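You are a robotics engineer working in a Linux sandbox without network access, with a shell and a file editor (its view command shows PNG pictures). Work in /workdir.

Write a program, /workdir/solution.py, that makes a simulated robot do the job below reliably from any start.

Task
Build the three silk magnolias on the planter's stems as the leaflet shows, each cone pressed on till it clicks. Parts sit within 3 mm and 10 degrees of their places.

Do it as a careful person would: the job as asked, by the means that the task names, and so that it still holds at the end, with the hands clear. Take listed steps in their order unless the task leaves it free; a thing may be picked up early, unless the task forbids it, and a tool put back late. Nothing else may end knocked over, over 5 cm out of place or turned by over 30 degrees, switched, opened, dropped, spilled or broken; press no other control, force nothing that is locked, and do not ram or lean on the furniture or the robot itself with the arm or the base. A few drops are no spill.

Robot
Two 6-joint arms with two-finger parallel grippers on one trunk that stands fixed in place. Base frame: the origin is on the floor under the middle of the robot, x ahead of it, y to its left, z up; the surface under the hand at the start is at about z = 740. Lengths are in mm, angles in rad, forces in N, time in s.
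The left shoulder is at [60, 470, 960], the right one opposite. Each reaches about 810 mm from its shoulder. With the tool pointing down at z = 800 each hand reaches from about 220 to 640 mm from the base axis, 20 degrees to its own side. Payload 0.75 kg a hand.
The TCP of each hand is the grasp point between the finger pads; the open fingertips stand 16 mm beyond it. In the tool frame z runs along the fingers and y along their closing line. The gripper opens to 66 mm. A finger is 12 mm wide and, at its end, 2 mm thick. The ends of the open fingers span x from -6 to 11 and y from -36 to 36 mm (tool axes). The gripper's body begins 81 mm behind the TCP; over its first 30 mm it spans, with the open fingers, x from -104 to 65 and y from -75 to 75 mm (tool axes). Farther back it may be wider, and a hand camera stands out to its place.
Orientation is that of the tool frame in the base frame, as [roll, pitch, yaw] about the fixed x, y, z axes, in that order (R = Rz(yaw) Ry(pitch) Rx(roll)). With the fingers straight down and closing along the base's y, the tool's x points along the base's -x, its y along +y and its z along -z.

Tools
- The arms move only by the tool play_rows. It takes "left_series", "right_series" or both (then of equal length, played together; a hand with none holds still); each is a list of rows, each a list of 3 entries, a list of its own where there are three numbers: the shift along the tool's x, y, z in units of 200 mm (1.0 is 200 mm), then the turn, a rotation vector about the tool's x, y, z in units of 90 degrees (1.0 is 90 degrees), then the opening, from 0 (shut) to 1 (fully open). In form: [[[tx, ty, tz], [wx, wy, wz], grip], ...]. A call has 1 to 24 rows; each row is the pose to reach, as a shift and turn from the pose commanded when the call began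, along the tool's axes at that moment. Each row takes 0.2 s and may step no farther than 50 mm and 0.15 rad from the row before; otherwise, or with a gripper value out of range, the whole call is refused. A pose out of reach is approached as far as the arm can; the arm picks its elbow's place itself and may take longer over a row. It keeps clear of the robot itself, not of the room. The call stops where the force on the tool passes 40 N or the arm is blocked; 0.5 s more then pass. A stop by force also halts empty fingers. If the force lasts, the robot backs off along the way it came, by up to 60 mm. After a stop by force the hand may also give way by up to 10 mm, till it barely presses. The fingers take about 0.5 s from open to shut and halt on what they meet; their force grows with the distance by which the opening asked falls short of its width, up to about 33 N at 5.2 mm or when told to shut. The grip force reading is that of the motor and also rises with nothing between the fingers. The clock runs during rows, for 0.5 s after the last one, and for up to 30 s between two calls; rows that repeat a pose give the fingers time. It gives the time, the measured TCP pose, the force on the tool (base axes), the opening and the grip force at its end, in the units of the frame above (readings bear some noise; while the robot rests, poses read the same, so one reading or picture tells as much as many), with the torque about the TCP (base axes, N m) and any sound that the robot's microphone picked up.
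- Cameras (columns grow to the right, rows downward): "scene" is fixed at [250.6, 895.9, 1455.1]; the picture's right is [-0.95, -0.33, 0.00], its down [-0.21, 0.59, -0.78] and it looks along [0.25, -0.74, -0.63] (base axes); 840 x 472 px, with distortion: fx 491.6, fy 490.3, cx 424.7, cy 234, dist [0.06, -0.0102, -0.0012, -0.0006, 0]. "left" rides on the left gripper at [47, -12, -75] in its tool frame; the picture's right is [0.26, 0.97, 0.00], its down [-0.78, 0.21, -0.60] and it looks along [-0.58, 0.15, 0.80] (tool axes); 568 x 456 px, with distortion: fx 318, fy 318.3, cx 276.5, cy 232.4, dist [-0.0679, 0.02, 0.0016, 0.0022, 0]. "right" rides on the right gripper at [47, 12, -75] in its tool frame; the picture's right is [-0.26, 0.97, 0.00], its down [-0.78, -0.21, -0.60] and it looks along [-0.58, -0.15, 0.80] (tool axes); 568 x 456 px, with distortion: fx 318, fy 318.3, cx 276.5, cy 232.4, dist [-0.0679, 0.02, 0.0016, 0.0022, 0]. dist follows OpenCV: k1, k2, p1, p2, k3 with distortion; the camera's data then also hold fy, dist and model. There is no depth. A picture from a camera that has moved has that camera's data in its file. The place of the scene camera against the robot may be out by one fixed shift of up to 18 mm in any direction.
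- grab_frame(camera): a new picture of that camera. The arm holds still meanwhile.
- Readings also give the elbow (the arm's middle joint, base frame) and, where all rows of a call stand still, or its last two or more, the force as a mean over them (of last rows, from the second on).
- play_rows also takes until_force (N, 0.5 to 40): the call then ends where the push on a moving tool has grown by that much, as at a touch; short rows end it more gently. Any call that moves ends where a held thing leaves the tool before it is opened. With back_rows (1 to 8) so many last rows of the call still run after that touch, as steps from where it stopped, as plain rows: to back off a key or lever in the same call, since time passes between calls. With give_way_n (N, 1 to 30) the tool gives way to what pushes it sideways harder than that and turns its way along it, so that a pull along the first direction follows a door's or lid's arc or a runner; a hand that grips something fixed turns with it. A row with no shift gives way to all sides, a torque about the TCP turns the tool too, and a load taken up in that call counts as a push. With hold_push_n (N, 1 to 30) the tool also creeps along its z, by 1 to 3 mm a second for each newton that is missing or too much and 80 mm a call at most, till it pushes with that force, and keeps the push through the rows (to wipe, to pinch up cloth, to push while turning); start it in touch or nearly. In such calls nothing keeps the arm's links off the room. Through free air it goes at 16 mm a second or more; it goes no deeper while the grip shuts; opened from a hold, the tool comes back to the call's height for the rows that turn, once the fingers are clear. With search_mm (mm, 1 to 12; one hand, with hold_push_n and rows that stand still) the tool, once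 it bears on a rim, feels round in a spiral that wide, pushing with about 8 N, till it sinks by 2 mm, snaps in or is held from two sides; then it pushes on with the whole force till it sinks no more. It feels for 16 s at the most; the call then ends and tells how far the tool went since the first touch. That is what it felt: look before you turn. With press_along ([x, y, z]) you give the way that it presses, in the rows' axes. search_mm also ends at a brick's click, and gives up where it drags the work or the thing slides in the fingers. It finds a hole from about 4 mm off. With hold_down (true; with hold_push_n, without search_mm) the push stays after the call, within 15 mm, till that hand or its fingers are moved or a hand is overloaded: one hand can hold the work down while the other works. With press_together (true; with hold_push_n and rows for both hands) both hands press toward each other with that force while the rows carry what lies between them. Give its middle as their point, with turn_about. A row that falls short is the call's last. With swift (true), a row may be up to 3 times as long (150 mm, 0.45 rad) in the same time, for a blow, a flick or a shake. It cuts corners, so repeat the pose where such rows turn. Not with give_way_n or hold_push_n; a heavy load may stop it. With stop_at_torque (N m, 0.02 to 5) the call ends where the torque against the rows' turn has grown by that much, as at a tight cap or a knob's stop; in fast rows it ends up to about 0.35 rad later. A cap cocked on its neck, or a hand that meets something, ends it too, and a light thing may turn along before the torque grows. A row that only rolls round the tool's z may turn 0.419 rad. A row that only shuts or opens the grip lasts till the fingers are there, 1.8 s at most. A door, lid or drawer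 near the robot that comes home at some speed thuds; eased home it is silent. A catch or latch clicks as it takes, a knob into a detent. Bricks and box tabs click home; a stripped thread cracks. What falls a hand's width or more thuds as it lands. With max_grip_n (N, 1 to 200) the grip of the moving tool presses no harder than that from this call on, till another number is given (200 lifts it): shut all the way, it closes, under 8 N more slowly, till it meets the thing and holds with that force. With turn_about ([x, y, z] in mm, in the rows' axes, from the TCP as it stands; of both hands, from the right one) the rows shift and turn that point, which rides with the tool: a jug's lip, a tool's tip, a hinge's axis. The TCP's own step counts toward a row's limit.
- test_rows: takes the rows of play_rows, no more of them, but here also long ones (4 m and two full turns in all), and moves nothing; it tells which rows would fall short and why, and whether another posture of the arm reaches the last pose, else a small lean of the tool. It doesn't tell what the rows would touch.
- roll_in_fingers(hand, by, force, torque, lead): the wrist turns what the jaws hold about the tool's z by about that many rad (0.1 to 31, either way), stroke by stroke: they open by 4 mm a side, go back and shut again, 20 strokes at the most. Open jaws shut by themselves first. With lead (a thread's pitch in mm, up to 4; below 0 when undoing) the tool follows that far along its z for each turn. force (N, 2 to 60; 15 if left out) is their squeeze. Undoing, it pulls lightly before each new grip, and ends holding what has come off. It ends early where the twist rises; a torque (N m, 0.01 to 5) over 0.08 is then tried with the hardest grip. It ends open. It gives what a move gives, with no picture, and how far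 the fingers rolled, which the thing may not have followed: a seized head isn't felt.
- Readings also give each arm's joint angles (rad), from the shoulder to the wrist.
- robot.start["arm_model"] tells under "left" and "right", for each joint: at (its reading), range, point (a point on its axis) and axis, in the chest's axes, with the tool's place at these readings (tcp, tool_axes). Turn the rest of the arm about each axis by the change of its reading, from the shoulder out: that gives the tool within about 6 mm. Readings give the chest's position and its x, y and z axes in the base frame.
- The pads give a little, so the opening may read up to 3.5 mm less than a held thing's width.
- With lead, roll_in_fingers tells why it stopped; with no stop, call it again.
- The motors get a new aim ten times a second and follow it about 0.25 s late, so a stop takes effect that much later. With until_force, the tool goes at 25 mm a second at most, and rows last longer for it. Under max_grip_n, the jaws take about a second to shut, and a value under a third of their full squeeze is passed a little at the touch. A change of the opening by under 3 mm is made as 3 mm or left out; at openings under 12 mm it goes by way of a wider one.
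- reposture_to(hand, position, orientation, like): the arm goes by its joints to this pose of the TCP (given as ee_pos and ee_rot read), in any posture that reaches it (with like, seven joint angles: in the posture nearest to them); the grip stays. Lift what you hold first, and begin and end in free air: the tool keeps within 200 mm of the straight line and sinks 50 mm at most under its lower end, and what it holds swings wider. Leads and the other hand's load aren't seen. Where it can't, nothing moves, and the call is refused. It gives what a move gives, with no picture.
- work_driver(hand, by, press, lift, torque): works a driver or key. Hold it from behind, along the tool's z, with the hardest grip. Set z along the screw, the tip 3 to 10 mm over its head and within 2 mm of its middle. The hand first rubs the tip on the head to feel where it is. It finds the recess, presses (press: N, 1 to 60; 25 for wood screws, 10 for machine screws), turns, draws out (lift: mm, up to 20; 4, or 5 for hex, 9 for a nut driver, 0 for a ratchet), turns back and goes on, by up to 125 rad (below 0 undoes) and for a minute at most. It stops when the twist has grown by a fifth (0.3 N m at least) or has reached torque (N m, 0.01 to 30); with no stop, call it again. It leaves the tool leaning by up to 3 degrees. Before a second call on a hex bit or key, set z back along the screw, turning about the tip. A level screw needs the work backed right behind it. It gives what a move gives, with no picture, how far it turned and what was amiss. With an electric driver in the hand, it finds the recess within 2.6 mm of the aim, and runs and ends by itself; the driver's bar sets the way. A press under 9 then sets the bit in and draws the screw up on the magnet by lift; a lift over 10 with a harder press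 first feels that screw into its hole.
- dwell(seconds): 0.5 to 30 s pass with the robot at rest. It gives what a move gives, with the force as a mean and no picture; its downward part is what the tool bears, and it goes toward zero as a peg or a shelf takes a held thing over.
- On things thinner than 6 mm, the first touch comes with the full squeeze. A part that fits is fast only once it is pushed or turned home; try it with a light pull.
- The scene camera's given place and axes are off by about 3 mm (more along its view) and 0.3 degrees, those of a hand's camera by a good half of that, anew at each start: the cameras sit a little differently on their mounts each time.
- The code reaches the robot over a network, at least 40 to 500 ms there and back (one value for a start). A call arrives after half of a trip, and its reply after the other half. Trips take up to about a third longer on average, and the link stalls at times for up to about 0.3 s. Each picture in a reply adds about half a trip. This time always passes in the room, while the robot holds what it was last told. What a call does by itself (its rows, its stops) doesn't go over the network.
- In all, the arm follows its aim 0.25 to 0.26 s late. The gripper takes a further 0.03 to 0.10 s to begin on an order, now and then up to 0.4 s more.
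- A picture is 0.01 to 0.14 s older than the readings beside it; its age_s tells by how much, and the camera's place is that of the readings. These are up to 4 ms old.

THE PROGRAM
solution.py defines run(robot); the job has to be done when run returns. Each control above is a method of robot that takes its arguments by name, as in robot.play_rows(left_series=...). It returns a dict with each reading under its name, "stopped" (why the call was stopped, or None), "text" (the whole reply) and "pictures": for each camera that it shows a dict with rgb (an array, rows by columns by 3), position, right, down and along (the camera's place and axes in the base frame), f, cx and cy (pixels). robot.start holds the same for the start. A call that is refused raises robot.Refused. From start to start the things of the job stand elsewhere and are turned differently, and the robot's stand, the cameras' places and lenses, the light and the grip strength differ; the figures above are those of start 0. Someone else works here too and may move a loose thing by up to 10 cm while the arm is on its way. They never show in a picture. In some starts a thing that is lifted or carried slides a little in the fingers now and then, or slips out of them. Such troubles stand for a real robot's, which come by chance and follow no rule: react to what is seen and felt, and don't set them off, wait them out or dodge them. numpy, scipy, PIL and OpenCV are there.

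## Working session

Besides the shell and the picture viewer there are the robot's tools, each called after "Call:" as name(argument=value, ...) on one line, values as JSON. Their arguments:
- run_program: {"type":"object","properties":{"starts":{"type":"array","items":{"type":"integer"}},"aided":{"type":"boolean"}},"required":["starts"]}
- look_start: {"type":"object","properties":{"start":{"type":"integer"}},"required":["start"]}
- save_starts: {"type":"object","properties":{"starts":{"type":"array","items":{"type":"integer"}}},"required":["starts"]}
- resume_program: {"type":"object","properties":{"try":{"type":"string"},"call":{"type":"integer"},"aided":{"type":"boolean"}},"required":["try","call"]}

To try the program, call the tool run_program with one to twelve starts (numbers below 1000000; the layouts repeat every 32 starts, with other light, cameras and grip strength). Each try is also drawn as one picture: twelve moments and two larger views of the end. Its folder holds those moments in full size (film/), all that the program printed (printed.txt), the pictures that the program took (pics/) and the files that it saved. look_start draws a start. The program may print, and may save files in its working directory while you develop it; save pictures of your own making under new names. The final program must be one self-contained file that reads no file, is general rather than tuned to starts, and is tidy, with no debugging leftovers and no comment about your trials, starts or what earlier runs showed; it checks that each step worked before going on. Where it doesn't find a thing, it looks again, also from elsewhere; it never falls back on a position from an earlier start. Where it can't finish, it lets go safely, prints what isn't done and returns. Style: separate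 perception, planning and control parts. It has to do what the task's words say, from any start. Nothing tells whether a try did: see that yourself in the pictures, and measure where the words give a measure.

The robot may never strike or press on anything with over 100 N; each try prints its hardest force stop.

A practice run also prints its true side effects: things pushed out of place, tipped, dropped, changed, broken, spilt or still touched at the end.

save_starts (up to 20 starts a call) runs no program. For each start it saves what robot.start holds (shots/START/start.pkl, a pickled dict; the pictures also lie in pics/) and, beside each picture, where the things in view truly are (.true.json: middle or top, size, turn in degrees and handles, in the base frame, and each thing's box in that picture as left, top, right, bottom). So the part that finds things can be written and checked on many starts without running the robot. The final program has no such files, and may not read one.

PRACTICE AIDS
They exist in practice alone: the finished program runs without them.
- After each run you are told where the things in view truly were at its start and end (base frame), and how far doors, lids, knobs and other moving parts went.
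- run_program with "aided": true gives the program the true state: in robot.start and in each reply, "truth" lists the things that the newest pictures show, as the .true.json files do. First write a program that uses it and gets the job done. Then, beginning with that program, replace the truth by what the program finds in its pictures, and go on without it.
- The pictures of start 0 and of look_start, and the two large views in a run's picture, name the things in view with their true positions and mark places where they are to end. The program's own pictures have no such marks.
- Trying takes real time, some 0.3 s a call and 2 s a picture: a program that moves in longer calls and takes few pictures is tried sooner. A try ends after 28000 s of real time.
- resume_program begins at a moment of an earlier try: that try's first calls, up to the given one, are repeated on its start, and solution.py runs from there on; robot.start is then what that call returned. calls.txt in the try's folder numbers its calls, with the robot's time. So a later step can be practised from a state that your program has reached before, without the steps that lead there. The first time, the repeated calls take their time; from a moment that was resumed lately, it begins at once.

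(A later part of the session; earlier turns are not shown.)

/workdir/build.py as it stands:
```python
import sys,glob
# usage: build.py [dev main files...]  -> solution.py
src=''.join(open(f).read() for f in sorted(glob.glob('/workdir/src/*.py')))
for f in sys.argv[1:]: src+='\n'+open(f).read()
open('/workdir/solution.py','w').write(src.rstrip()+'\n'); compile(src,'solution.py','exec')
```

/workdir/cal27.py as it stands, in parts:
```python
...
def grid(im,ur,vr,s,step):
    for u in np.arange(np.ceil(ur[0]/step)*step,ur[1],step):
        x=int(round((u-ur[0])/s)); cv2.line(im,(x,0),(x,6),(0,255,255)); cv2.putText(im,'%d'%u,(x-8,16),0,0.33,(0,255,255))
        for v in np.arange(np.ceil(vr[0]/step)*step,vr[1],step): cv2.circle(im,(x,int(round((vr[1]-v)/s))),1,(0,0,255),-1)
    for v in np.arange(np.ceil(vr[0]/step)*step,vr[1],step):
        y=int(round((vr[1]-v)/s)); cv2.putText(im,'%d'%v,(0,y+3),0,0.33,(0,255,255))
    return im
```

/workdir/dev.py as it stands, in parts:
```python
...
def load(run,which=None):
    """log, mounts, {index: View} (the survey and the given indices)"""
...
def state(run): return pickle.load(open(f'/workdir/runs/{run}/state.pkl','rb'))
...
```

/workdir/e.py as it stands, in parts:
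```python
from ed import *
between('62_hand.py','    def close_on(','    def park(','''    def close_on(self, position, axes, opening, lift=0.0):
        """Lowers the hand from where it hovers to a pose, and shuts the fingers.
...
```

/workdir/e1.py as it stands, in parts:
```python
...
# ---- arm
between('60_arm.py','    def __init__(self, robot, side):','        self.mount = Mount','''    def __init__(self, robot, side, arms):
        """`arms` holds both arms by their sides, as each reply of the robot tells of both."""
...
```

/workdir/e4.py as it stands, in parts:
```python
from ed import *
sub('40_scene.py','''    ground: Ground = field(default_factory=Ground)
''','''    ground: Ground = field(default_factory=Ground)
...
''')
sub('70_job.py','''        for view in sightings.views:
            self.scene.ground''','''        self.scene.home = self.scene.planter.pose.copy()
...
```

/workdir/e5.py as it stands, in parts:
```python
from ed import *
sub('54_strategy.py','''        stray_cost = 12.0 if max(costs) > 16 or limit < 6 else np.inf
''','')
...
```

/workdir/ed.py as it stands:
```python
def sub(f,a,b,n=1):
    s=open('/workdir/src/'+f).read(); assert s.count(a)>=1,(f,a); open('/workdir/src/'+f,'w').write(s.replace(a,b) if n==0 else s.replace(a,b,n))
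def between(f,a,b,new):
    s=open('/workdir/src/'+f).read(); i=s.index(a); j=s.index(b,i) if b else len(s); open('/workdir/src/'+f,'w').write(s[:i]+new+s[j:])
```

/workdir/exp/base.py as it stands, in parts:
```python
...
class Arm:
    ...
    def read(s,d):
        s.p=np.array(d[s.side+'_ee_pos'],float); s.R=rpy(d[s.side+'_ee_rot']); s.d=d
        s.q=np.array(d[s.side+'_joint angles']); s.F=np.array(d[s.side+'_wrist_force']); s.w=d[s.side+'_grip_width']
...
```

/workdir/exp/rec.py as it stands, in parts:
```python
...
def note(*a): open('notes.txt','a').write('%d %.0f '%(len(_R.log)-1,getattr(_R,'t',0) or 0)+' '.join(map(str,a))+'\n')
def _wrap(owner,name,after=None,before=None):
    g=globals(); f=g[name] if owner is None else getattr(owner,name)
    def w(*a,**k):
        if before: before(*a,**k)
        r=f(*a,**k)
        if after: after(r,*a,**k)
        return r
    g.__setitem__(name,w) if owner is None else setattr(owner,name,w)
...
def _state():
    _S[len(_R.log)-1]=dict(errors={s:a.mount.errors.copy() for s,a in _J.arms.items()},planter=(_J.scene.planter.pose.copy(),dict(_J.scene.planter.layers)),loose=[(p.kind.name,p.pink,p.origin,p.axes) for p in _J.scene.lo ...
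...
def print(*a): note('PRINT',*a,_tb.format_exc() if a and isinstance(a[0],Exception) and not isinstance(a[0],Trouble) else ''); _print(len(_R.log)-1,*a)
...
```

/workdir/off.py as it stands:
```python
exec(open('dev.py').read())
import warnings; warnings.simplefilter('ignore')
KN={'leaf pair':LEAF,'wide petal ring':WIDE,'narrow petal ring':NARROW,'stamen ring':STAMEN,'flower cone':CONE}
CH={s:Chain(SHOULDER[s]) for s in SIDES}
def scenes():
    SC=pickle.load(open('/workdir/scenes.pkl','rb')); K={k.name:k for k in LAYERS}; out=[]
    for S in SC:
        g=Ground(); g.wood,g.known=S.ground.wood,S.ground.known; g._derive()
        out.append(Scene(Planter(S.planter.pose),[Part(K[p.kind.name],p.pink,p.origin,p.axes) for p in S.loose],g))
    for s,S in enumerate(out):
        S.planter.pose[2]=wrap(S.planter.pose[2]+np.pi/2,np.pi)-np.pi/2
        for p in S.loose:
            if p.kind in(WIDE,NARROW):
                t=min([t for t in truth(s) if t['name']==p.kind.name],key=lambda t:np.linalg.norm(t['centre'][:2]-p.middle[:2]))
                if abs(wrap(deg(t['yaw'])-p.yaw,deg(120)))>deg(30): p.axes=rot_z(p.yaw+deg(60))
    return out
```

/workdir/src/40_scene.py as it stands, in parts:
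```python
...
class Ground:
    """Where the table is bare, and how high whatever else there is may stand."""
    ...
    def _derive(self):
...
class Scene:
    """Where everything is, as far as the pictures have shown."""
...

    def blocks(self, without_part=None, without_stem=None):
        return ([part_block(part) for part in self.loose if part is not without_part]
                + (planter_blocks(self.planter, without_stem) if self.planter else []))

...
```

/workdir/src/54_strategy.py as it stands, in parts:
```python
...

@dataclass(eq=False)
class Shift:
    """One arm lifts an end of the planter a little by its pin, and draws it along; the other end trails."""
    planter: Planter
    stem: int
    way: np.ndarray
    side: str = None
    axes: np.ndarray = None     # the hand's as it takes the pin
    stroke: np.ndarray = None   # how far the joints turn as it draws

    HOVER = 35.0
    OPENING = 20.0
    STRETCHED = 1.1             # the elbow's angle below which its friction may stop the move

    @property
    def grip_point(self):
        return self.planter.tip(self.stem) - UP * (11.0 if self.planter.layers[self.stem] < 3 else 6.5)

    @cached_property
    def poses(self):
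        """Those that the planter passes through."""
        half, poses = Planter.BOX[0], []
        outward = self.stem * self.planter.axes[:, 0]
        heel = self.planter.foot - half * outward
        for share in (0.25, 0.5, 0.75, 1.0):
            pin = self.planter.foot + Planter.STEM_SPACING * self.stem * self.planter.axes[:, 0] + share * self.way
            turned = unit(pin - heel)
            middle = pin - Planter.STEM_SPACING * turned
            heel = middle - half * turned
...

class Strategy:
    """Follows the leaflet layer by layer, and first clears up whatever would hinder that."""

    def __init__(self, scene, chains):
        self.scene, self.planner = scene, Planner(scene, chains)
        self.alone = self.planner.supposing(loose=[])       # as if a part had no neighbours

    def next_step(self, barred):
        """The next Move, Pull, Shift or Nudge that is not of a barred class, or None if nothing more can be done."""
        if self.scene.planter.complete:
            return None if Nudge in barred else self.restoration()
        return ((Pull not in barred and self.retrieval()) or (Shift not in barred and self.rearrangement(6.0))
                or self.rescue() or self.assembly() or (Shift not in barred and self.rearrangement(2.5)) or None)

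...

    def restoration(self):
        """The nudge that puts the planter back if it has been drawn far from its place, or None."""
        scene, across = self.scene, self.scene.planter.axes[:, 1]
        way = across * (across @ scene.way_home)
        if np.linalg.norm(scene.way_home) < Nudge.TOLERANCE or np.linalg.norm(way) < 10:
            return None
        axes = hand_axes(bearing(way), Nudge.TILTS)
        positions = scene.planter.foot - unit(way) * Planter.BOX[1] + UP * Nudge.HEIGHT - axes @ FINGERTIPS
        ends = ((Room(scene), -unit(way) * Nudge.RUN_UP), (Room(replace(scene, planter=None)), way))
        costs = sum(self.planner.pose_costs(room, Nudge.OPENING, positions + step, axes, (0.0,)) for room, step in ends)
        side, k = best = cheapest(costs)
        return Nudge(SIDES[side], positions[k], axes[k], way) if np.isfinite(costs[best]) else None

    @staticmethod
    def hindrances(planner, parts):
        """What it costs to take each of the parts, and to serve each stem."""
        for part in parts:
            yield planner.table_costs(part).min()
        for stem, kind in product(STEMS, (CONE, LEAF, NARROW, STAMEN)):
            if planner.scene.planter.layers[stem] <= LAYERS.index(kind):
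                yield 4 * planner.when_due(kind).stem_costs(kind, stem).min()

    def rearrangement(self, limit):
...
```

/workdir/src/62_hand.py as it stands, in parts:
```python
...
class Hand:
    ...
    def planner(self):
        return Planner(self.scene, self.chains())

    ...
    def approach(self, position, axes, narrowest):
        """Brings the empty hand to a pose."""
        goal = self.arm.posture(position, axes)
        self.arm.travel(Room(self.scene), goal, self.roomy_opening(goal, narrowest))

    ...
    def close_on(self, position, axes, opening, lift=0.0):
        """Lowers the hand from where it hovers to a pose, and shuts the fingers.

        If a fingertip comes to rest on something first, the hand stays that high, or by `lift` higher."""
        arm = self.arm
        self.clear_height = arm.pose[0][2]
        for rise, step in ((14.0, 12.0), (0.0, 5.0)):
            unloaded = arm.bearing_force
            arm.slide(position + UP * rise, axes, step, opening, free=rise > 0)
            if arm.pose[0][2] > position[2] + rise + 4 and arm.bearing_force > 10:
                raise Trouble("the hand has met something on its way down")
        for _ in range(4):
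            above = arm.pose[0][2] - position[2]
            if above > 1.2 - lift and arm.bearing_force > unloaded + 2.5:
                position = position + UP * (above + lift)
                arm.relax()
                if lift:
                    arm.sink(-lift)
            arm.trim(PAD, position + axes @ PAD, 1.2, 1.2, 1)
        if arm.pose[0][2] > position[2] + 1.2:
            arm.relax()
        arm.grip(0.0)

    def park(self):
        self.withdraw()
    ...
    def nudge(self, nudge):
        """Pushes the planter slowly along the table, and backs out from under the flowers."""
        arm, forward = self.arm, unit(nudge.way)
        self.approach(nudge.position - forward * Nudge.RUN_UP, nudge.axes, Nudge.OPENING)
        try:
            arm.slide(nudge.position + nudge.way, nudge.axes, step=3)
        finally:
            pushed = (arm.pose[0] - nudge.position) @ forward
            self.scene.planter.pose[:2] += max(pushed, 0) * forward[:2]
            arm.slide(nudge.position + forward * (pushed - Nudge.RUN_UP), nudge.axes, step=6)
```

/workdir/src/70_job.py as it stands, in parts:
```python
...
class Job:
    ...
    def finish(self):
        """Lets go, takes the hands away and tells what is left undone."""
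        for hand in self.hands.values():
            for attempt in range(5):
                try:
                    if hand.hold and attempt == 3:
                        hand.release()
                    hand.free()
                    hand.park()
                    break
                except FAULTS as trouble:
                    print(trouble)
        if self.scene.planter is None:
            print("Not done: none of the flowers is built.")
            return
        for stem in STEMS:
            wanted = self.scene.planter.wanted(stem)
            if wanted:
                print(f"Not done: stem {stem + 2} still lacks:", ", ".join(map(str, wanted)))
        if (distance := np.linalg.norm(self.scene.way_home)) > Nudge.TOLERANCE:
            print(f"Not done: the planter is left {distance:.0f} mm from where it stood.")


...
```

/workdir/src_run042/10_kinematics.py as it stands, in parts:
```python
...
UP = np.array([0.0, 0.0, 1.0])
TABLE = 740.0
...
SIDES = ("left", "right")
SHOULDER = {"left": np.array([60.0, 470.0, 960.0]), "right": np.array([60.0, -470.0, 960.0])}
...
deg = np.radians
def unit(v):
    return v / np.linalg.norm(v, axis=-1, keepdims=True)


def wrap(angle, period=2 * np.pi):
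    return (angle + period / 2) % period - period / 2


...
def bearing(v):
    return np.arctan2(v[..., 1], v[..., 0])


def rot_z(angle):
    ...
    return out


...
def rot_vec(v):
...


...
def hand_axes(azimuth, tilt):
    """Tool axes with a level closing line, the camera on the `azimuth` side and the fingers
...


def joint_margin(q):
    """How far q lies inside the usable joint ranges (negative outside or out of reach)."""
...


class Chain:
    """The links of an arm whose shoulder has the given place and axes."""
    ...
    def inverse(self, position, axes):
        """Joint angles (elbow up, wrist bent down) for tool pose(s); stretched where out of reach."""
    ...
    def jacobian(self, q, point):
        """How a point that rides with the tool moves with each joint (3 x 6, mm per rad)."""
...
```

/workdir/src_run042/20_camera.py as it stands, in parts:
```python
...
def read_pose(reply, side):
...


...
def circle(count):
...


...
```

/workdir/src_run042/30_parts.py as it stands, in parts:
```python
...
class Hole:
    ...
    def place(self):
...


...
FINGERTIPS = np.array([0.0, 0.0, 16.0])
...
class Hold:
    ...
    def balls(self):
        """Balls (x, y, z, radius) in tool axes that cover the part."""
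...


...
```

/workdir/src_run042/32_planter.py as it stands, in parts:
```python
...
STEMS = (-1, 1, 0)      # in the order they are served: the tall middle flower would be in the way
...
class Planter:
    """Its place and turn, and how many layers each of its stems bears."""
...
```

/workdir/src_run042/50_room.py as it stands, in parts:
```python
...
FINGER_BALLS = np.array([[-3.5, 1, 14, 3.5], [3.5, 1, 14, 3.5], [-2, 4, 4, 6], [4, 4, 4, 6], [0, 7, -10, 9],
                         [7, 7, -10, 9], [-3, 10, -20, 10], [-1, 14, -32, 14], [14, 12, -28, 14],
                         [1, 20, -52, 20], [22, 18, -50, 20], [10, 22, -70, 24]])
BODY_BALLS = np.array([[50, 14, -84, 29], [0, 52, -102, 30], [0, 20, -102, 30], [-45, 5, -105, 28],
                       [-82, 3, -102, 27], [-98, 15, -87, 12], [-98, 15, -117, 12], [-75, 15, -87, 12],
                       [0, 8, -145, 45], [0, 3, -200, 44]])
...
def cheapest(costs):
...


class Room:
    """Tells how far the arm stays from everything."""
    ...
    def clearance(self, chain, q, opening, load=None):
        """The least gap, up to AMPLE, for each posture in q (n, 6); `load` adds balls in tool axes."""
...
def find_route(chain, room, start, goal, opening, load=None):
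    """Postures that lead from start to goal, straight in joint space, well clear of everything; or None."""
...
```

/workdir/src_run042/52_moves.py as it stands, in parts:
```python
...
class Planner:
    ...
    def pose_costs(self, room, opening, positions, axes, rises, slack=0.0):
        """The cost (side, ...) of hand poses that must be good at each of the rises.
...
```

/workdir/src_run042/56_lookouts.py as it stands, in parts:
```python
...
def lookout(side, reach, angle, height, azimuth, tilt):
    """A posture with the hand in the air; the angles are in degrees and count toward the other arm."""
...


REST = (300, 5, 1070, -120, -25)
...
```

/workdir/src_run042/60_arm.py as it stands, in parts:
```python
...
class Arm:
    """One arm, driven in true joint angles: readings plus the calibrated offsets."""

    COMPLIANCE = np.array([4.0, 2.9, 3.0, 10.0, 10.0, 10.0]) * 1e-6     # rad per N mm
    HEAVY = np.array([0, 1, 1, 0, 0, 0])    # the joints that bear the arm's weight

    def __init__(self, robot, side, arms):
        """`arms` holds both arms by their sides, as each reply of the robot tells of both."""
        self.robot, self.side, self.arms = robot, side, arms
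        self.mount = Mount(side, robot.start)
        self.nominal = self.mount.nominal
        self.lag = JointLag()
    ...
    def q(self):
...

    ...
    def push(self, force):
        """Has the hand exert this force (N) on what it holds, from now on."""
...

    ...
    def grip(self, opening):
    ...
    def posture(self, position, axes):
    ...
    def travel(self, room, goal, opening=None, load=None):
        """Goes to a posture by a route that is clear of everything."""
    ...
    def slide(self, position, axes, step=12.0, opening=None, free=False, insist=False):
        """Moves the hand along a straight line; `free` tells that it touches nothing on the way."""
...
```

```bash
cd /workdir && export OMP_NUM_THREADS=1 OPENBLAS_NUM_THREADS=1 && grep -n "^LEAF\|^WIDE\|^NARROW\|^STAMEN\|^CONE" -A1 src/30_parts.py | head -14; cat > t_gap.py <<'EOF'
exec(open('off.py').read())
P=Planter(np.array([0,0,np.pi/2]),dict.fromkeys(STEMS,5))
w=P.place(0,WIDE); l=P.place(0,LEAF)
r=np.linspace(0,1,30)
pts=np.concatenate([w.origin+circle(72)*WIDE.radius*s+UP*(WIDE.height*s*s-4) for s in r]+[l.origin+np.array([[x,y,0] for x in(-17,0,17) for y in np.linspace(-LEAF.radius,LEAF.radius,30)])])
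half=np.concatenate([FINGER_BALLS,BODY_BALLS]); balls=np.concatenate([half,half*[1,-1,1,1]])
for tilt in (45,50,55,60):
  for roll in (0,45,90):
    o=[]
    for skew in (-30,-15,0,15,30):
        ax=hand_axes(deg(skew),deg(tilt))@rot_z(deg(roll)); g=[]
        for d in(-40,0,40):
            c=np.array([-42.5,d,TABLE+40])+(balls[:,:3]-FINGERTIPS)@ax.T
            g.append((np.linalg.norm(c[:,None]-pts,axis=2).min(1)-balls[:,3]).min())
        low=c[:,2]-balls[:,3]<830
        o.append('%3.0f/%3.0f/%3.0f'%(min(g),-(c[low,0]-balls[low,3]).min()-42.5,(c[:,2]-balls[:,3]).min()-TABLE))
    print(tilt,roll,' | '.join(o))
EOF
python3 t_gap.py
```

```text
21:LEAF = Kind("leaf pair", 59.0, 12.0, 12.0, 13.0, 3.3, 2, 2, 12.0, 5.0)
22:WIDE = Kind("wide petal ring", 55.0, 23.0, 12.0, 13.0, 3.7, 6, 3, 44.0, 20.0)
23:NARROW = Kind("narrow petal ring", 41.0, 32.0, 12.0, 13.0, 4.5, 6, 3, 31.0, 25.0)
24:STAMEN = Kind("stamen ring", 12.0, 10.0, 10.0, 22.0, 0.7)
25:CONE = Kind("cone", 13.0, 16.0, 24.0, 15.5, 1.5)
26-LAYERS = (LEAF, WIDE, NARROW, STAMEN, CONE)
--
28:CONE_BODY = lathe([(8.0, 0), (7.9, 12), (7.2, 16), (6.0, 19), (4.25, 21.5), (2.6, 23.2), (0.7, 24)])
29:CONE_REST = deg(92)         # a cone's lean from upright as it lies
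30-
45 0  14/161/ 32 |  19/174/ 32 |  21/175/ 32 |  19/174/ 32 |  14/161/ 32
45 45  16/143/ 36 |  24/145/ 36 |  26/163/ 36 |  21/173/ 36 |  15/172/ 36
45 90  13/134/ 37 |  16/146/ 37 |  16/150/ 37 |  16/146/ 37 |  13/134/ 37
50 0  21/162/ 19 |  26/175/ 19 |  29/177/ 19 |  26/175/ 19 |  21/162/ 19
50 45  26/147/ 33 |  34/150/ 33 |  34/165/ 33 |  29/175/ 33 |  23/174/ 33
50 90  22/137/ 37 |  26/150/ 37 |  27/154/ 37 |  26/150/ 37 |  22/148/ 37
55 0  29/163/  7 |  35/175/  7 |  38/177/  7 |  35/175/  7 |  29/163/  7
55 45  36/165/ 22 |  44/177/ 22 |  43/180/ 22 |  37/177/ 22 |  31/175/ 22
55 90  31/163/ 35 |  37/177/ 35 |  38/181/ 35 |  37/177/ 35 |  31/163/ 35
60 0  37/170/ -5 |  43/182/ -5 |  47/184/ -5 |  43/182/ -5 |  37/170/ -5
60 45  47/171/ 10 |  55/184/ 10 |  52/187/ 10 |  46/181/ 10 |  39/177/ 10
60 90  41/169/ 24 |  48/184/ 24 |  49/188/ 24 |  48/184/ 24 |  41/169/ 24
```

```bash
cd /workdir && export OMP_NUM_THREADS=1 OPENBLAS_NUM_THREADS=1 && cat > /tmp/e2.py <<'EOF'
exec(open('/workdir/ed.py').read())
between('40_scene.py','    @property\n    def way_home','    def blocks(self','''    @property
    def planter_astray(self):
        """Whether the planter is too far from where or how it stood to be left so."""
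        change = self.planter.pose - self.home
        return np.linalg.norm(change[:2]) > 44 or abs(change[2]) > deg(27)

''')
between('54_strategy.py','@dataclass\nclass Nudge','class Strategy','''@dataclass
class Nudge:
    """One arm pushes the planter along the table, with shut fingers against its long side."""
    side: str
    position: np.ndarray    # the tool's, as it touches
    axes: np.ndarray
    way: np.ndarray

    HEIGHT = 40.0
    TILT = deg(50)          # at which the hand fits between the table and the middle flower
    RUN_UP = 32.0


''')
between('54_strategy.py','    def restoration(self):','    @staticmethod\n    def hindrances','''    def restoration(self):
        """The nudge that puts the planter back toward its place, or None; pushed off its middle, it turns back too."""
        scene, planter = self.scene, self.scene.planter
        change, across = scene.home - planter.pose, planter.axes[:, 1]
        length = max(abs(across @ change), 15.0)
        forward = np.copysign(1.0, across @ change) * across
        aside = np.clip(Planter.BOX[0] ** 2 * change[2] / length, -30, 30) * np.cross(forward, UP)
        skews, rolls = (grid.ravel() for grid in np.meshgrid(deg(np.arange(-30, 31, 10)), deg(np.arange(-90, 91, 45))))
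        axes = hand_axes(bearing(forward) + skews, Nudge.TILT) @ rot_z(rolls)
        positions = planter.foot + aside - forward * Planter.BOX[1] + UP * Nudge.HEIGHT - axes @ FINGERTIPS
        stations = ((Room(scene), -Nudge.RUN_UP), (Room(scene, without_stem=0), -12.0),
                    (Room(replace(scene, planter=None)), length))
        costs = abs(skews) + sum(self.planner.pose_costs(room, 0.0, positions + forward * advance, axes, (0.0,))
                                 for room, advance in stations)
        side, k = best = cheapest(costs)
        return Nudge(SIDES[side], positions[k], axes[k], forward * length) if np.isfinite(costs[best]) else None

''')
sub('54_strategy.py','return None if Nudge in barred else self.restoration()','return self.restoration() if self.scene.planter_astray and Nudge not in barred else None')
sub('62_hand.py','''        self.approach(nudge.position - forward * Nudge.RUN_UP, nudge.axes, Nudge.OPENING)
''','''        arm.grip(0.0)
        arm.travel(Room(self.scene), arm.posture(nudge.position - forward * Nudge.RUN_UP, nudge.axes))
''')
between('70_job.py','        if (distance := np.linalg','\n\ndef run','''        if self.scene.planter_astray:
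            print("Not done: the planter isn't back in its place.")
''')
EOF
python3 /tmp/e2.py && python3 build.py && python3 lint.py; cat > t_nudge.py <<'EOF'
exec(open('off.py').read())
import glob,os
for d in sorted(glob.glob('runs/0[2-4]*')):
    if not os.path.exists(d+'/state.pkl') or int(d[5:8])<21: continue
    try: S=pickle.load(open(d+'/state.pkl','rb'))[0]
    except Exception as e: continue
    if not S: continue
    a,s=S[min(S)],S[max(S)]
    home,pose=a['planter'][0],s['planter'][0]
    if np.linalg.norm((home-pose)[:2])<30: continue
    g=Ground(); n=g.wood.size
    g.wood=np.unpackbits(s['wood'])[:n].reshape(g.wood.shape)>0; g.known=np.unpackbits(s['known'])[:n].reshape(g.wood.shape)>0; g._derive()
    sc=Scene(Planter(pose.copy(),dict.fromkeys(STEMS,5)),[],g,home)
    st=Strategy(sc,CH); N=st.restoration()
    w=(home-pose)@sc.planter.axes
    if N:
        f=unit(N.way); c=CH[N.side]; q=c.inverse(N.position-f*Nudge.RUN_UP,N.axes); tipp=N.position+N.axes@FINGERTIPS-sc.planter.foot
        path=c.inverse(N.position+np.linspace(-32,np.linalg.norm(N.way),20)[:,None]*f,N.axes)
    print(d[5:],int(d.split('start')[1])%32,sc.planter_astray,'along %.0f across %.0f turn %.0f'%(w[0],w[1],np.degrees(w[2])),N and (N.side,'skew %.0f'%np.degrees(wrap(bearing(N.axes[:,2])-bearing(f))),'xz %.2f'%N.axes[2,0],'mom %.0f'%np.cross(tipp,f)[2],np.round(q,2),'gap %.0f'%Room(sc).clearance(c,q[None],0)[0],'m %.2f'%joint_margin(path).min(),find_route(c,Room(sc),lookout(N.side,*REST),q,0) is not None,find_route(c,Room(sc),q,lookout(N.side,*REST),66) is not None))
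EOF
python3 t_nudge.py
```

```text
never loaded: ['__init__', '__str__', '_']
undefined: set()
blank runs: [] single before banner []
021_start2 2 False along -2 across -37 turn 17 ('right', 'skew 0', 'xz 0.00', 'mom 30', array([ 1.2 ,  0.95,  1.21, -0.97,  1.2 ,  0.47]), 'gap 15', 'm 0.23', True, True)
021_start26 26 True along -19 across -57 turn 1 ('left', 'skew 0', 'xz 0.00', 'mom 9', array([-1.08,  0.88,  1.36,  1.05,  1.07, -0.48]), 'gap 11', 'm 0.26', True, True)
021_start5 5 False along 32 across -16 turn -12 ('left', 'skew 0', 'xz 0.00', 'mom -30', array([-0.35,  0.72,  1.71, -1.39,  0.73,  0.58]), 'gap 15', 'm 0.42', True, True)
021_start6 6 False along -13 across -38 turn -17 ('left', 'skew 0', 'xz 0.00', 'mom -30', array([-1.14,  0.72,  1.71,  1.14,  0.99, -0.68]), 'gap 15', 'm 0.45', True, True)
022_start32 0 True along 40 across -23 turn 24 ('left', 'skew 10', 'xz 0.00', 'mom 30', array([-0.93,  0.75,  1.64,  1.48,  0.59, -0.48]), 'gap 16', 'm 0.34', True, True)
022_start43 11 False along 14 across -37 turn 17 ('left', 'skew 0', 'xz 0.00', 'mom 30', array([-1.14,  0.76,  1.63,  1.46,  0.6 , -0.48]), 'gap 15', 'm 0.32', True, True)
022_start45 13 False along -14 across -37 turn -17 ('left', 'skew 0', 'xz 0.00', 'mom -30', array([-1.06,  0.7 ,  1.77,  1.24,  0.9 , -0.69]), 'gap 15', 'm 0.46', True, True)
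022_start46 14 False along -14 across -37 turn 20 ('right', 'skew 20', 'xz 0.54', 'mom 30', array([0.41, 0.73, 1.68, 1.34, 0.77, 0.22]), 'gap 15', 'm 0.34', True, True)
022_start58 26 False along -19 across -27 turn 25 ('left', 'skew 10', 'xz 0.00', 'mom 30', array([-0.97,  0.75,  1.64,  1.31,  0.78, -0.53]), 'gap 16', 'm 0.35', True, True)
023_start64 0 True along -65 across -18 turn 21 ('left', 'skew 20', 'xz 0.54', 'mom 30', array([-0.79,  0.7 ,  1.75,  1.51,  0.64,  0.19]), 'gap 15', 'm 0.40', True, True)
023_start66 2 True along -22 across -50 turn 19 ('right', 'skew 10', 'xz 0.00', 'mom 30', array([ 1.22,  0.95,  1.21, -1.01,  1.12,  0.41]), 'gap 16', 'm 0.24', True, True)
023_start69 5 False along 31 across -18 turn -15 ('left', 'skew 0', 'xz 0.00', 'mom -30', array([-0.36,  0.7 ,  1.76, -1.46,  0.69,  0.61]), 'gap 15', 'm 0.42', True, True)
023_start70 6 True along 5 across -79 turn -16 ('left', 'skew 0', 'xz 0.00', 'mom -30', array([-1.23,  0.75,  1.65,  1.08,  1.05, -0.68]), 'gap 15', 'm 0.41', True, True)
024_start64 0 True along 39 across -24 turn 24 ('left', 'skew 10', 'xz 0.00', 'mom 30', array([-0.93,  0.75,  1.65,  1.49,  0.59, -0.49]), 'gap 16', 'm 0.34', True, True)
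024_start70 6 True along 5 across -76 turn -15 ('left', 'skew 0', 'xz 0.00', 'mom -30', array([-1.22,  0.73,  1.69,  1.11,  1.02, -0.69]), 'gap 15', 'm 0.42', True, True)
024_start75 11 False along 14 across -37 turn 17 ('left', 'skew 0', 'xz 0.00', 'mom 30', array([-1.14,  0.75,  1.64,  1.46,  0.6 , -0.48]), 'gap 15', 'm 0.32', True, True)
024_start77 13 False along -13 across -38 turn -17 ('left', 'skew 0', 'xz 0.00', 'mom -30', array([-1.06,  0.69,  1.77,  1.24,  0.9 , -0.69]), 'gap 15', 'm 0.46', True, True)
024_start78 14 False along -33 across -27 turn 18 ('right', 'skew 20', 'xz 0.54', 'mom 30', array([0.44, 0.74, 1.67, 1.33, 0.77, 0.23]), 'gap 15', 'm 0.35', True, True)
025_start85 21 True along -30 across -52 turn -0 ('left', 'skew 0', 'xz 0.00', 'mom -2', array([-1.09,  0.64,  1.89,  1.49,  0.73, -0.73]), 'gap 11', 'm 0.42', True, True)
025_start87 23 False along -33 across 2 turn 3 None
031_start90 26 False along -12 across -28 turn 24 ('left', 'skew 0', 'xz 0.00', 'mom 30', array([-0.96,  0.72,  1.71,  1.46,  0.66, -0.56]), 'gap 15', 'm 0.39', True, True)
032_start101 5 False along 35 across -19 turn -15 ('left', 'skew 0', 'xz 0.00', 'mom -30', array([-0.37,  0.69,  1.78, -1.48,  0.68,  0.63]), 'gap 15', 'm 0.41', True, True)
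032_start102 6 True along 9 across -70 turn -3 ('left', 'skew 0', 'xz 0.00', 'mom -13', array([-1.18,  0.65,  1.88,  1.34,  0.84, -0.75]), 'gap 11', 'm 0.47', True, True)
032_start94 30 False along 42 across -9 turn 4 ('right', 'skew 0', 'xz 0.00', 'mom 30', array([ 0.96,  0.8 ,  1.53, -1.35,  0.67,  0.4 ]), 'gap 15', 'm 0.32', True, True)
032_start96 0 False along 37 across -24 turn 23 ('left', 'skew 10', 'xz 0.00', 'mom 30', array([-0.92,  0.75,  1.64,  1.48,  0.59, -0.49]), 'gap 16', 'm 0.34', True, True)
032_start98 2 True along -10 across -54 turn 21 ('right', 'skew 10', 'xz 0.00', 'mom 30', array([ 1.23,  0.95,  1.21, -0.99,  1.15,  0.44]), 'gap 16', 'm 0.25', True, True)
032_start99 3 False along -12 across -28 turn -13 ('right', 'skew 10', 'xz 0.00', 'mom -30', array([ 0.98,  0.89,  1.35, -1.24,  0.65,  0.23]), 'gap 15', 'm 0.21', True, True)
039_start107 11 False along 13 across -37 turn 16 ('left', 'skew 0', 'xz 0.00', 'mom 30', array([-1.14,  0.76,  1.62,  1.45,  0.61, -0.47]), 'gap 15', 'm 0.32', True, True)
039_start109 13 False along -14 across -36 turn -17 ('left', 'skew 0', 'xz 0.00', 'mom -30', array([-1.06,  0.69,  1.78,  1.25,  0.89, -0.69]), 'gap 15', 'm 0.46', True, True)
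039_start110 14 False along -32 across -26 turn 17 ('right', 'skew 20', 'xz 0.54', 'mom 30', array([0.44, 0.75, 1.66, 1.32, 0.78, 0.24]), 'gap 15', 'm 0.35', True, True)
041_start117 21 True along 35 across 56 turn 1 ('left', 'skew 0', 'xz 0.00', 'mom 6', array([-1.09,  0.63,  1.91,  1.51,  0.72, -0.75]), 'gap 11', 'm 0.40', True, True)
041_start122 26 False along 17 across 26 turn 26 ('left', 'skew 10', 'xz 0.00', 'mom 30', array([-0.97,  0.75,  1.64,  1.32,  0.77, -0.53]), 'gap 16', 'm 0.35', True, True)
041_start128 0 True along -40 across 23 turn 24 ('left', 'skew 10', 'xz 0.00', 'mom 30', array([-0.92,  0.75,  1.64,  1.49,  0.59, -0.49]), 'gap 16', 'm 0.34', True, True)
```

```bash
cd /workdir && export OMP_NUM_THREADS=1 OPENBLAS_NUM_THREADS=1 && cat >> exp/rec.py <<'EOF'
_wrap(Hand,'nudge',lambda r,h,n:note('  nudged',h.scene.planter.pose),lambda h,n:(_state(),note('NUDGE',n.side,n.way,n.position+n.axes@FINGERTIPS,h.scene.planter.pose,h.scene.home)))
EOF
python3 mkres.py 10 041_start117:560 && python3 build.py exp/rec.py exp/res.py && tail -25 runs/041_start117/notes.txt | cut -c1-200
```

```text
539 933   hold (array([-1.3,  0. , -0.7]), '2.3') w 13.8 
539 933   entered [-0.9 -0.5 -5. ] pinerr [-0.07  0.    0.  ]
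540 935   push -8.0 [473.1 -11.4 915.8] [0.7, 2.0, 12.3]
541 936 EVENT None snap
541 936   push -12.0 [473.2 -11.  915.1] [-2.5, -5.2, 12.9]
542 938   push 0.0 [473.1 -11.1 915.2] [-2.5, -2.9, 4.5]
545 941 MOVE cone [335. -26.] right [ 0. 10.] -> [ 365. -145.] 11.0
547 947   refind (array([-1.5, -2.1]), '-1') 
552 954   grip 13.8 [333.4 -27.3 749.5]
557 966   lower [-0.8 -0.6 -0.8]
560 970 MOVE cone [ 364. -146.] right [  0. -40.] -> 0 2.5
563 979   pinS [ 0.6 -0.2]
566 988   refind (array([-0.3,  0.7]), '1') 
569 993   grip 13.8 [ 363.3 -143.9  751. ]
571 995   hold (array([-0., -0., -0.]), '4.4') w 13.8 
575 1008   hold (array([0.4, 0. , 0.2]), '3.7') w 13.8 
581 1016   sink [ 1.   1.3 -2.9] elbow 0.73
582 1018   sink [ 1.9  0.9 -6.2] elbow 0.74
583 1018   hold (array([0.5, 0. , 0.3]), '0.5') w 13.8 
583 1018   entered [ 1.5  0.6 -5.9] pinerr [ 0.55 -0.23  0.  ]
584 1019   push -8.0 [480.8 111.1 960.9] [-6.4, -9.4, 11.6]
585 1020 EVENT None snap
585 1020   push -12.0 [480.3 110.8 959.8] [-9.2, -11.7, 13.8]
586 1022   push 0.0 [481.3 110.8 960. ] [-13.1, -18.1, 3.9]
591 1032 END
```

Call:
resume_program(try="041_start117", call=560)

```text
start 117: the program ran to its end; ended at 1129 s after 71 calls; force stops 0; side effects: none; picture: runs/043_start117/film.png
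truly, at the start (base frame, mm): stem planter middle [536.0, 74.0, 847.0], turned -93.0 degrees; leaf pair middle [606.0, 299.0, 746.0], turned -40.0 degrees; wide petal ring middle [398.0, 428.0, 751.0], turned -98.0 degrees; narrow petal ring middle [325.0, -276.0, 756.0], turned -95.0 degrees; stamen ring middle [335.0, 57.0, 745.0], turned 82.0 degrees; leaf pair middle [645.0, 43.0, 746.0], turned -102.0 degrees; wide petal ring middle [370.0, 230.0, 751.0], turned -132.0 degrees; narrow petal ring middle [568.0, -261.0, 756.0], turned 93.0 degrees; stamen ring middle [288.0, -129.0, 745.0], turned 64.0 degrees; leaf pair middle [410.0, -261.0, 746.0], turned -90.0 degrees; wide petal ring middle [545.0, 435.0, 751.0], turned -95.0 degrees; narrow petal ring middle [371.0, -128.0, 756.0], turned 154.0 degrees; stamen ring middle [317.0, 110.0, 745.0], turned -97.0 degrees; flower cone middle [405.0, -2.0, 748.0], turned -38.0 degrees; flower cone middle [713.0, -190.0, 748.0], turned 5.0 degrees; flower cone middle [544.0, -109.0, 748.0], turned -36.0 degrees
truly, at the end (base frame, mm): stem planter middle [514.0, 111.0, 847.0], turned -87.0 degrees; leaf pair middle [507.0, 234.0, 861.0], turned -89.0 degrees; wide petal ring middle [508.0, 235.0, 878.0], turned 30.0 degrees; narrow petal ring middle [519.0, -12.0, 895.0], turned 151.0 degrees; stamen ring middle [513.0, 111.0, 941.0], turned 16.0 degrees; leaf pair middle [513.0, 111.0, 906.0], turned -87.0 degrees; wide petal ring middle [512.0, 112.0, 923.0], turned 151.0 degrees; narrow petal ring middle [512.0, 112.0, 940.0], turned 151.0 degrees; stamen ring middle [520.0, -12.0, 896.0], turned -94.0 degrees; leaf pair middle [520.0, -12.0, 861.0], turned 92.0 degrees; wide petal ring middle [519.0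, -12.0, 878.0], turned 151.0 degrees; narrow petal ring middle [506.0, 235.0, 895.0], turned 151.0 degrees; stamen ring middle [507.0, 234.0, 896.0], turned 116.0 degrees; flower cone middle [514.0, 111.0, 959.0], turned -110.0 degrees; flower cone middle [521.0, -13.0, 914.0], turned 165.0 degrees; flower cone middle [507.0, 235.0, 914.0], turned 93.0 degrees
```

```bash
cd /workdir && export OMP_NUM_THREADS=1 OPENBLAS_NUM_THREADS=1; tail -22 runs/043_start117/notes.txt | cut -c1-220; python3 - <<'EOF'
exec(open('dev.py').read())
L=pickle.load(open('runs/043_start117/log.pkl','rb'))
for i,(n,k,d) in enumerate(L):
    if i>=28 and i<46 and n!='grab_frame': print(i,n,len(k.get('left_series',k.get('right_series',[]))),d['t'],d['left_ee_pos'],d['left_wrist_force'],d['left_grip_width'],d['stopped'])
EOF
```

```text
29 1024   entered [ 1.3  1.1 -6.4] pinerr [ 0.27 -0.05  0.  ]
30 1025   push -8.0 [480.3 110.8 961.3] [-8.6, -11.4, 8.1]
31 1026 EVENT None snap
31 1026   push -12.0 [480.4 110.8 960.5] [5.0, 8.0, 16.8]
32 1028   push 0.0 [480.1 110.6 960.6] [-11.3, -16.8, -0.4]
37 1038 NUDGE left [55.52 -3.17  0.  ] [439.36 109.3  780.  ] [482.12 112.63  -1.63] [535.63  74.08  -1.61]
38 1039   grip 0.0 [ 359.6  442.6 1066.3]
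43 1054   nudged [512.36 110.91  -1.63]
45 1059 look left [ 358.  107. 1060.] missing []
47 1064 look left [ 631.  303. 1083.] missing []
50 1074 look right [ 301.  -40. 1138.] missing []
53 1081 look right [ 572. -167. 1080.] missing []
53 1081 planter 4 [511.68 111.06  -1.5 ] 248 0.86 []
54 1086 NUDGE left [21.35  1.44  0.  ] [467.27 138.14 780.  ] [511.68 111.06  -1.5 ] [535.63  74.08  -1.61]
55 1087   grip 0.0 [ 358.7  441.4 1064.8]
58 1098   nudged [512.66 111.13  -1.5 ]
60 1102 look left [ 358.  107. 1059.] missing []
63 1111 look right [ 341.   30. 1080.] missing []
66 1121 look left [ 630.  303. 1083.] missing []
68 1124 look left [ 563.  175. 1141.] missing []
68 1124 planter 4 [513.16 111.3   -1.51] 267 0.85 []
69 1129 END
28 play_rows 5 1023.5 [357.7, 448.4, 1072.4] [-0.3, -0.1, 0.6] 65.6 None
30 play_rows 3 1025.1 [357.7, 448.4, 1072.4] [0.4, 0.8, 0.0] 65.6 None
31 play_rows 3 1026.3 [357.7, 448.4, 1072.4] [-0.1, 0.0, 0.5] 65.6 None
32 play_rows 3 1027.6 [357.7, 448.4, 1072.4] [-1.7, 0.0, -1.7] 65.6 None
33 play_rows 1 1028.4 [357.7, 448.4, 1072.4] [-0.1, 0.5, 0.0] 65.6 None
34 play_rows 1 1029.7 [357.7, 448.4, 1072.4] [0.5, -0.3, 0.0] 65.6 None
35 play_rows 5 1031.4 [357.7, 448.4, 1072.4] [-0.1, 0.5, -0.4] 65.6 None
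36 play_rows 24 1036.9 [357.7, 448.4, 1072.4] [-0.2, -0.7, -0.4] 65.6 None
37 play_rows 1 1037.7 [357.7, 448.4, 1072.4] [-0.5, 0.6, -0.1] 65.6 None
38 play_rows 1 1039.0 [358.1, 448.8, 1072.3] [0.7, 0.5, 0.4] 0.0 None
39 reposture_to 0 1039.8 [356.0, 448.7, 1075.8] [6.9, 0.4, 2.3] 0.0 None
40 play_rows 19 1044.4 [386.4, 95.8, 792.7] [-3.9, 5.2, 4.0] 0.0 None
41 play_rows 24 1049.8 [428.2, 67.5, 787.2] [-17.3, 7.0, 4.5] 0.0 None
42 play_rows 8 1052.1 [447.6, 66.7, 788.0] [-13.3, 6.1, 4.9] 0.0 None
43 play_rows 9 1054.5 [417.6, 94.8, 792.7] [5.4, -7.8, -7.0] 0.0 None
44 play_rows 17 1058.8 [415.9, 97.9, 998.4] [-9.0, 9.3, -3.7] 65.9 None
```

View /workdir/runs/043_start117/film.png

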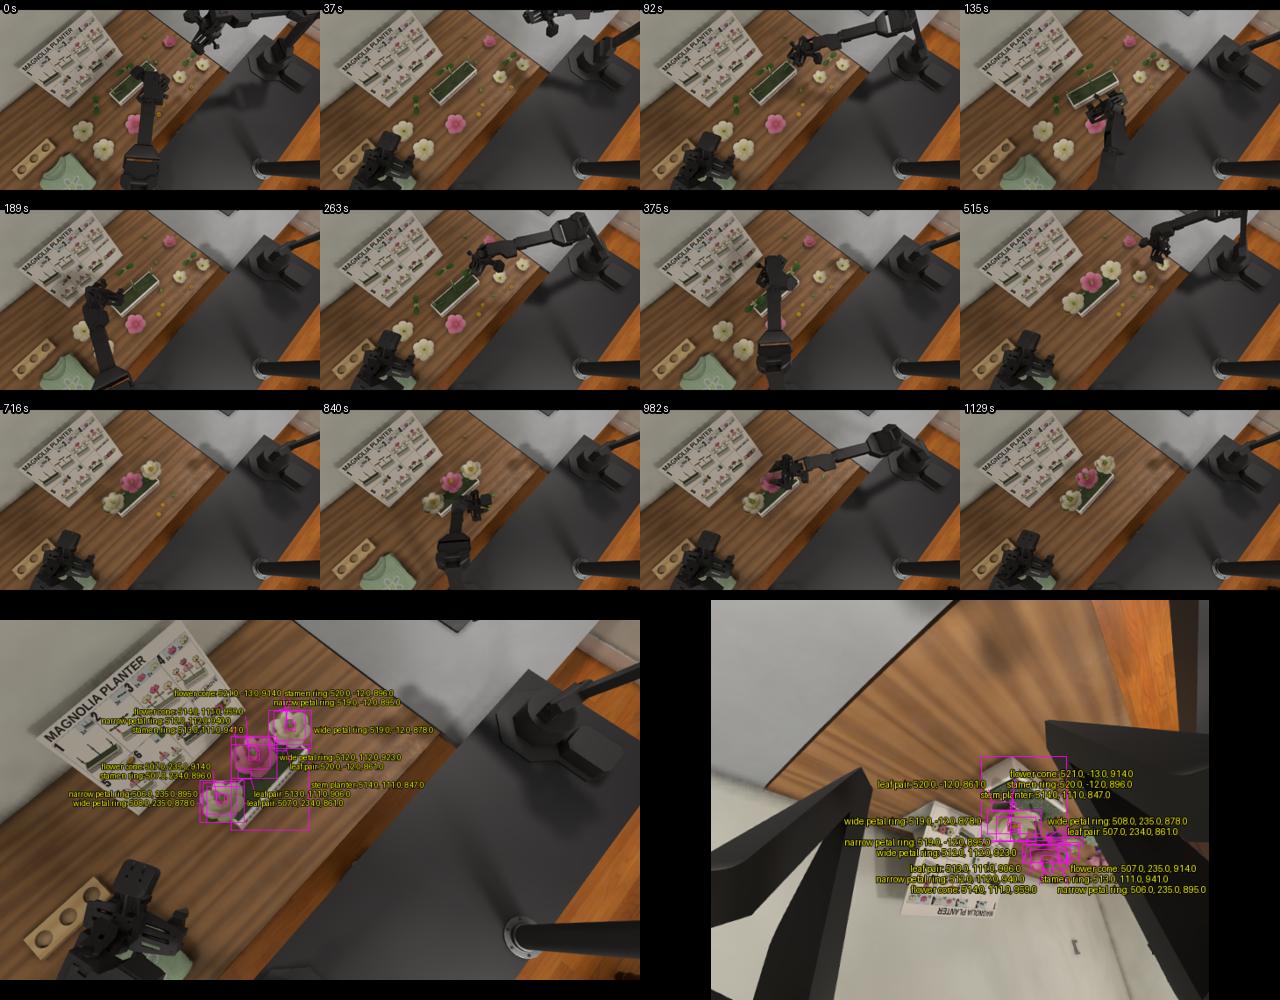

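```bash
cd /workdir && export OMP_NUM_THREADS=1 OPENBLAS_NUM_THREADS=1 && python3 - <<'EOF'
exec(open('dev.py').read())
L=pickle.load(open('runs/043_start117/log.pkl','rb'))
ch=Chain(SHOULDER['left'])
err=state('043_start117')[0]
for i,(n,k,d) in enumerate(L):
    if i<39 or i>58 or n=='grab_frame': continue
    if n=='reposture_to' and k['hand']=='left': P,A=np.array(k['position']),Rotation.from_euler('xyz',k['orientation']).as_matrix()
    elif 'left_series' in k:
        r=k['left_series'][-1]; P,A=P+A@np.array(r[0])*200,A@rot_vec(np.array(r[1])*np.pi/2)
    else: continue
    p,a=read_pose(d,'left'); q=ch.inverse(p,a); c=ch.inverse(P,A); F=np.array(d['left_wrist_force'])
    J=ch.jacobian(q,p+a@FINGERTIPS)
    print(i,'cmd-read pos',np.round(P+A@FINGERTIPS-p-a@FINGERTIPS,1),'mrad',np.round((c-q)*1e3,1),'F',F,'T',d['left_ft_torque'],'lever x',np.round(J[0]), 'q',np.round(q,2))
EOF
```

```text
39 cmd-read pos [-1.1 -0.5  5.2] mrad [  0.1 -15.4  -1.8  -1.6  -0.4  -1.4] F [6.9 0.4 2.3] T [0.05, -0.06, 0.06] lever x [  27.  100. -199.  -36. -208.    0.] q [ 0.18 -0.33  1.92 -0.38  1.41  1.31]
40 cmd-read pos [ 4.2 -5.1  6. ] mrad [  3.8  -4.1 -14.9   3.5  -2.    2.6] F [-3.9  5.2  4. ] T [0.02, -0.1, 0.19] lever x [ 376.  -78. -170.   53.  113.   -0.] q [-1.11  0.63  1.91  1.55  0.7  -0.82]
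41 cmd-read pos [34.  20.5 13. ] mrad [ 70.3  -9.6 -20.6  10.5   6.8  13.2] F [-17.3   7.    4.5] T [0.14, -0.03, 0.24] lever x [ 405.  -92. -187.   54.  109.   -0.] q [-1.04  0.72  1.73  1.52  0.61 -0.66]
42 cmd-read pos [32.6 20.5 12.7] mrad [ 65.7  -7.4 -22.4   9.    8.8   8.6] F [-13.3   6.1   4.9] T [0.07, -0.1, 0.24] lever x [ 406.  -98. -195.   55.  103.    0.] q [-1.01  0.74  1.68  1.5   0.59 -0.6 ]
43 cmd-read pos [ 2.5 -4.6 17. ] mrad [ -1.5 -32.6   4.4  13.7   3.3 -13.8] F [ 5.4 -7.8 -7. ] T [-0.12, 0.23, -0.17] lever x [ 377.  -88. -188.   56.  105.    0.] q [-1.05  0.66  1.83  1.54  0.67 -0.74]
44 cmd-read pos [ 2.8 -1.1  8.9] mrad [  3.8  -6.7 -16.6  -2.9   3.1   2.4] F [-9.   9.3 -3.7] T [-0.06, -0.23, -0.05] lever x [ 373.   15. -147.  159. -134.   -0.] q [-0.86  0.43  1.19  0.14  1.34 -0.64]
46 cmd-read pos [ 2.3  0.5 10.4] mrad [  4.3 -12.3  -4.3 -11.4  -6.3   3.2] F [-14.    1.8  -2. ] T [0.17, 0.15, -0.1] lever x [ 196.   21. -171.   20. -212.    0.] q [-0.13  0.69  0.89 -0.63  1.33 -1.86]
48 cmd-read pos [-1.5  0.8  5. ] mrad [  2.7 -17.1  -0.4   1.5  -0.4   4.5] F [7.6 1.1 3.8] T [-0.11, -0.07, 0.03] lever x [  29.   96. -204.  -36. -209.    0.] q [ 0.17 -0.31  1.91 -0.38  1.42  1.3 ]
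55 cmd-read pos [ 0.1 -0.4  6.3] mrad [  2.6 -12.8  -6.4  -5.7   0.9   6.7] F [ 1.9  1.6 -1.4] T [-0.1, 0.04, -0.01] lever x [  28.   95. -205.  -36. -209.   -0.] q [ 0.17 -0.31  1.91 -0.38  1.42  1.3 ]
56 cmd-read pos [ 4.2 -5.5  5.6] mrad [  0.4  -0.3 -16.4   9.1   3.4 -10.1] F [-4.   6.2  5.4] T [0.09, -0.12, 0.18] lever x [ 349.  -89. -192.   70.   90.    0.] q [-1.04  0.65  1.87  1.47  0.73 -0.78]
57 cmd-read pos [24.7 13.4 12.2] mrad [ 51.7  -9.5 -21.6   7.    2.2  11.6] F [-16.    7.4   5.1] T [0.19, -0.15, 0.21] lever x [ 364. -101. -206.   69.   86.    0.] q [-0.98  0.71  1.75  1.47  0.67 -0.68]
58 cmd-read pos [ 2.1 -4.2 15.8] mrad [ -1.3 -32.9   4.8   7.4   1.8  -8.6] F [ 5.5 -6.5 -8. ] T [-0.09, 0.14, -0.24] lever x [ 351.  -89. -190.   70.   89.    0.] q [-1.05  0.65  1.86  1.48  0.74 -0.78]
```

```bash
cd /workdir && export OMP_NUM_THREADS=1 OPENBLAS_NUM_THREADS=1 && cat > /tmp/e3.py <<'EOF'
exec(open('/workdir/ed.py').read())
sub('60_arm.py','COMPLIANCE = np.array([4.0, 2.9, 3.0, 10.0, 10.0, 10.0]) * 1e-6     # rad per N mm','COMPLIANCE = np.array([18.0, 2.9, 3.0, 10.0, 10.0, 10.0]) * 1e-6    # rad per N mm')
sub('54_strategy.py','''    RUN_UP = 32.0
''','''    RUN_UP = 32.0
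    FRICTION = 10.0         # N, of the planter on the table
    GYRATION = 95.0         # the radius at which that friction resists a turn
''')
sub('54_strategy.py','Planter.BOX[0] ** 2 * change[2]','Nudge.GYRATION ** 2 * change[2]')
between('62_hand.py','        try:\n            arm.slide(nudge.position + nudge.way',None,'''        try:
            arm.slide(nudge.position, nudge.axes, step=5)
            arm.push(forward * Nudge.FRICTION)
            arm.slide(nudge.position + nudge.way, nudge.axes, step=3)
            arm.push(np.zeros(3))
        finally:
            pushed = (arm.pose[0] - nudge.position) @ forward
            self.scene.planter.pose[:2] += max(pushed, 0) * forward[:2]
            arm.slide(arm.pose[0] - forward * (Nudge.RUN_UP + min(pushed, 0)), nudge.axes, step=6)
''')
EOF
python3 /tmp/e3.py && python3 build.py && python3 lint.py && python3 build.py exp/rec.py && tail -18 src/62_hand.py
```

```text
never loaded: ['__init__', '__str__', '_']
undefined: set()
blank runs: [] single before banner []
            arm.relax()
            arm.grip(Shift.OPENING)
        self.withdraw()

    def nudge(self, nudge):
        """Pushes the planter slowly along the table, and backs out from under the flowers."""
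        arm, forward = self.arm, unit(nudge.way)
        arm.grip(0.0)
        arm.travel(Room(self.scene), arm.posture(nudge.position - forward * Nudge.RUN_UP, nudge.axes))
        try:
            arm.slide(nudge.position, nudge.axes, step=5)
            arm.push(forward * Nudge.FRICTION)
            arm.slide(nudge.position + nudge.way, nudge.axes, step=3)
            arm.push(np.zeros(3))
        finally:
            pushed = (arm.pose[0] - nudge.position) @ forward
            self.scene.planter.pose[:2] += max(pushed, 0) * forward[:2]
            arm.slide(arm.pose[0] - forward * (Nudge.RUN_UP + min(pushed, 0)), nudge.axes, step=6)
```

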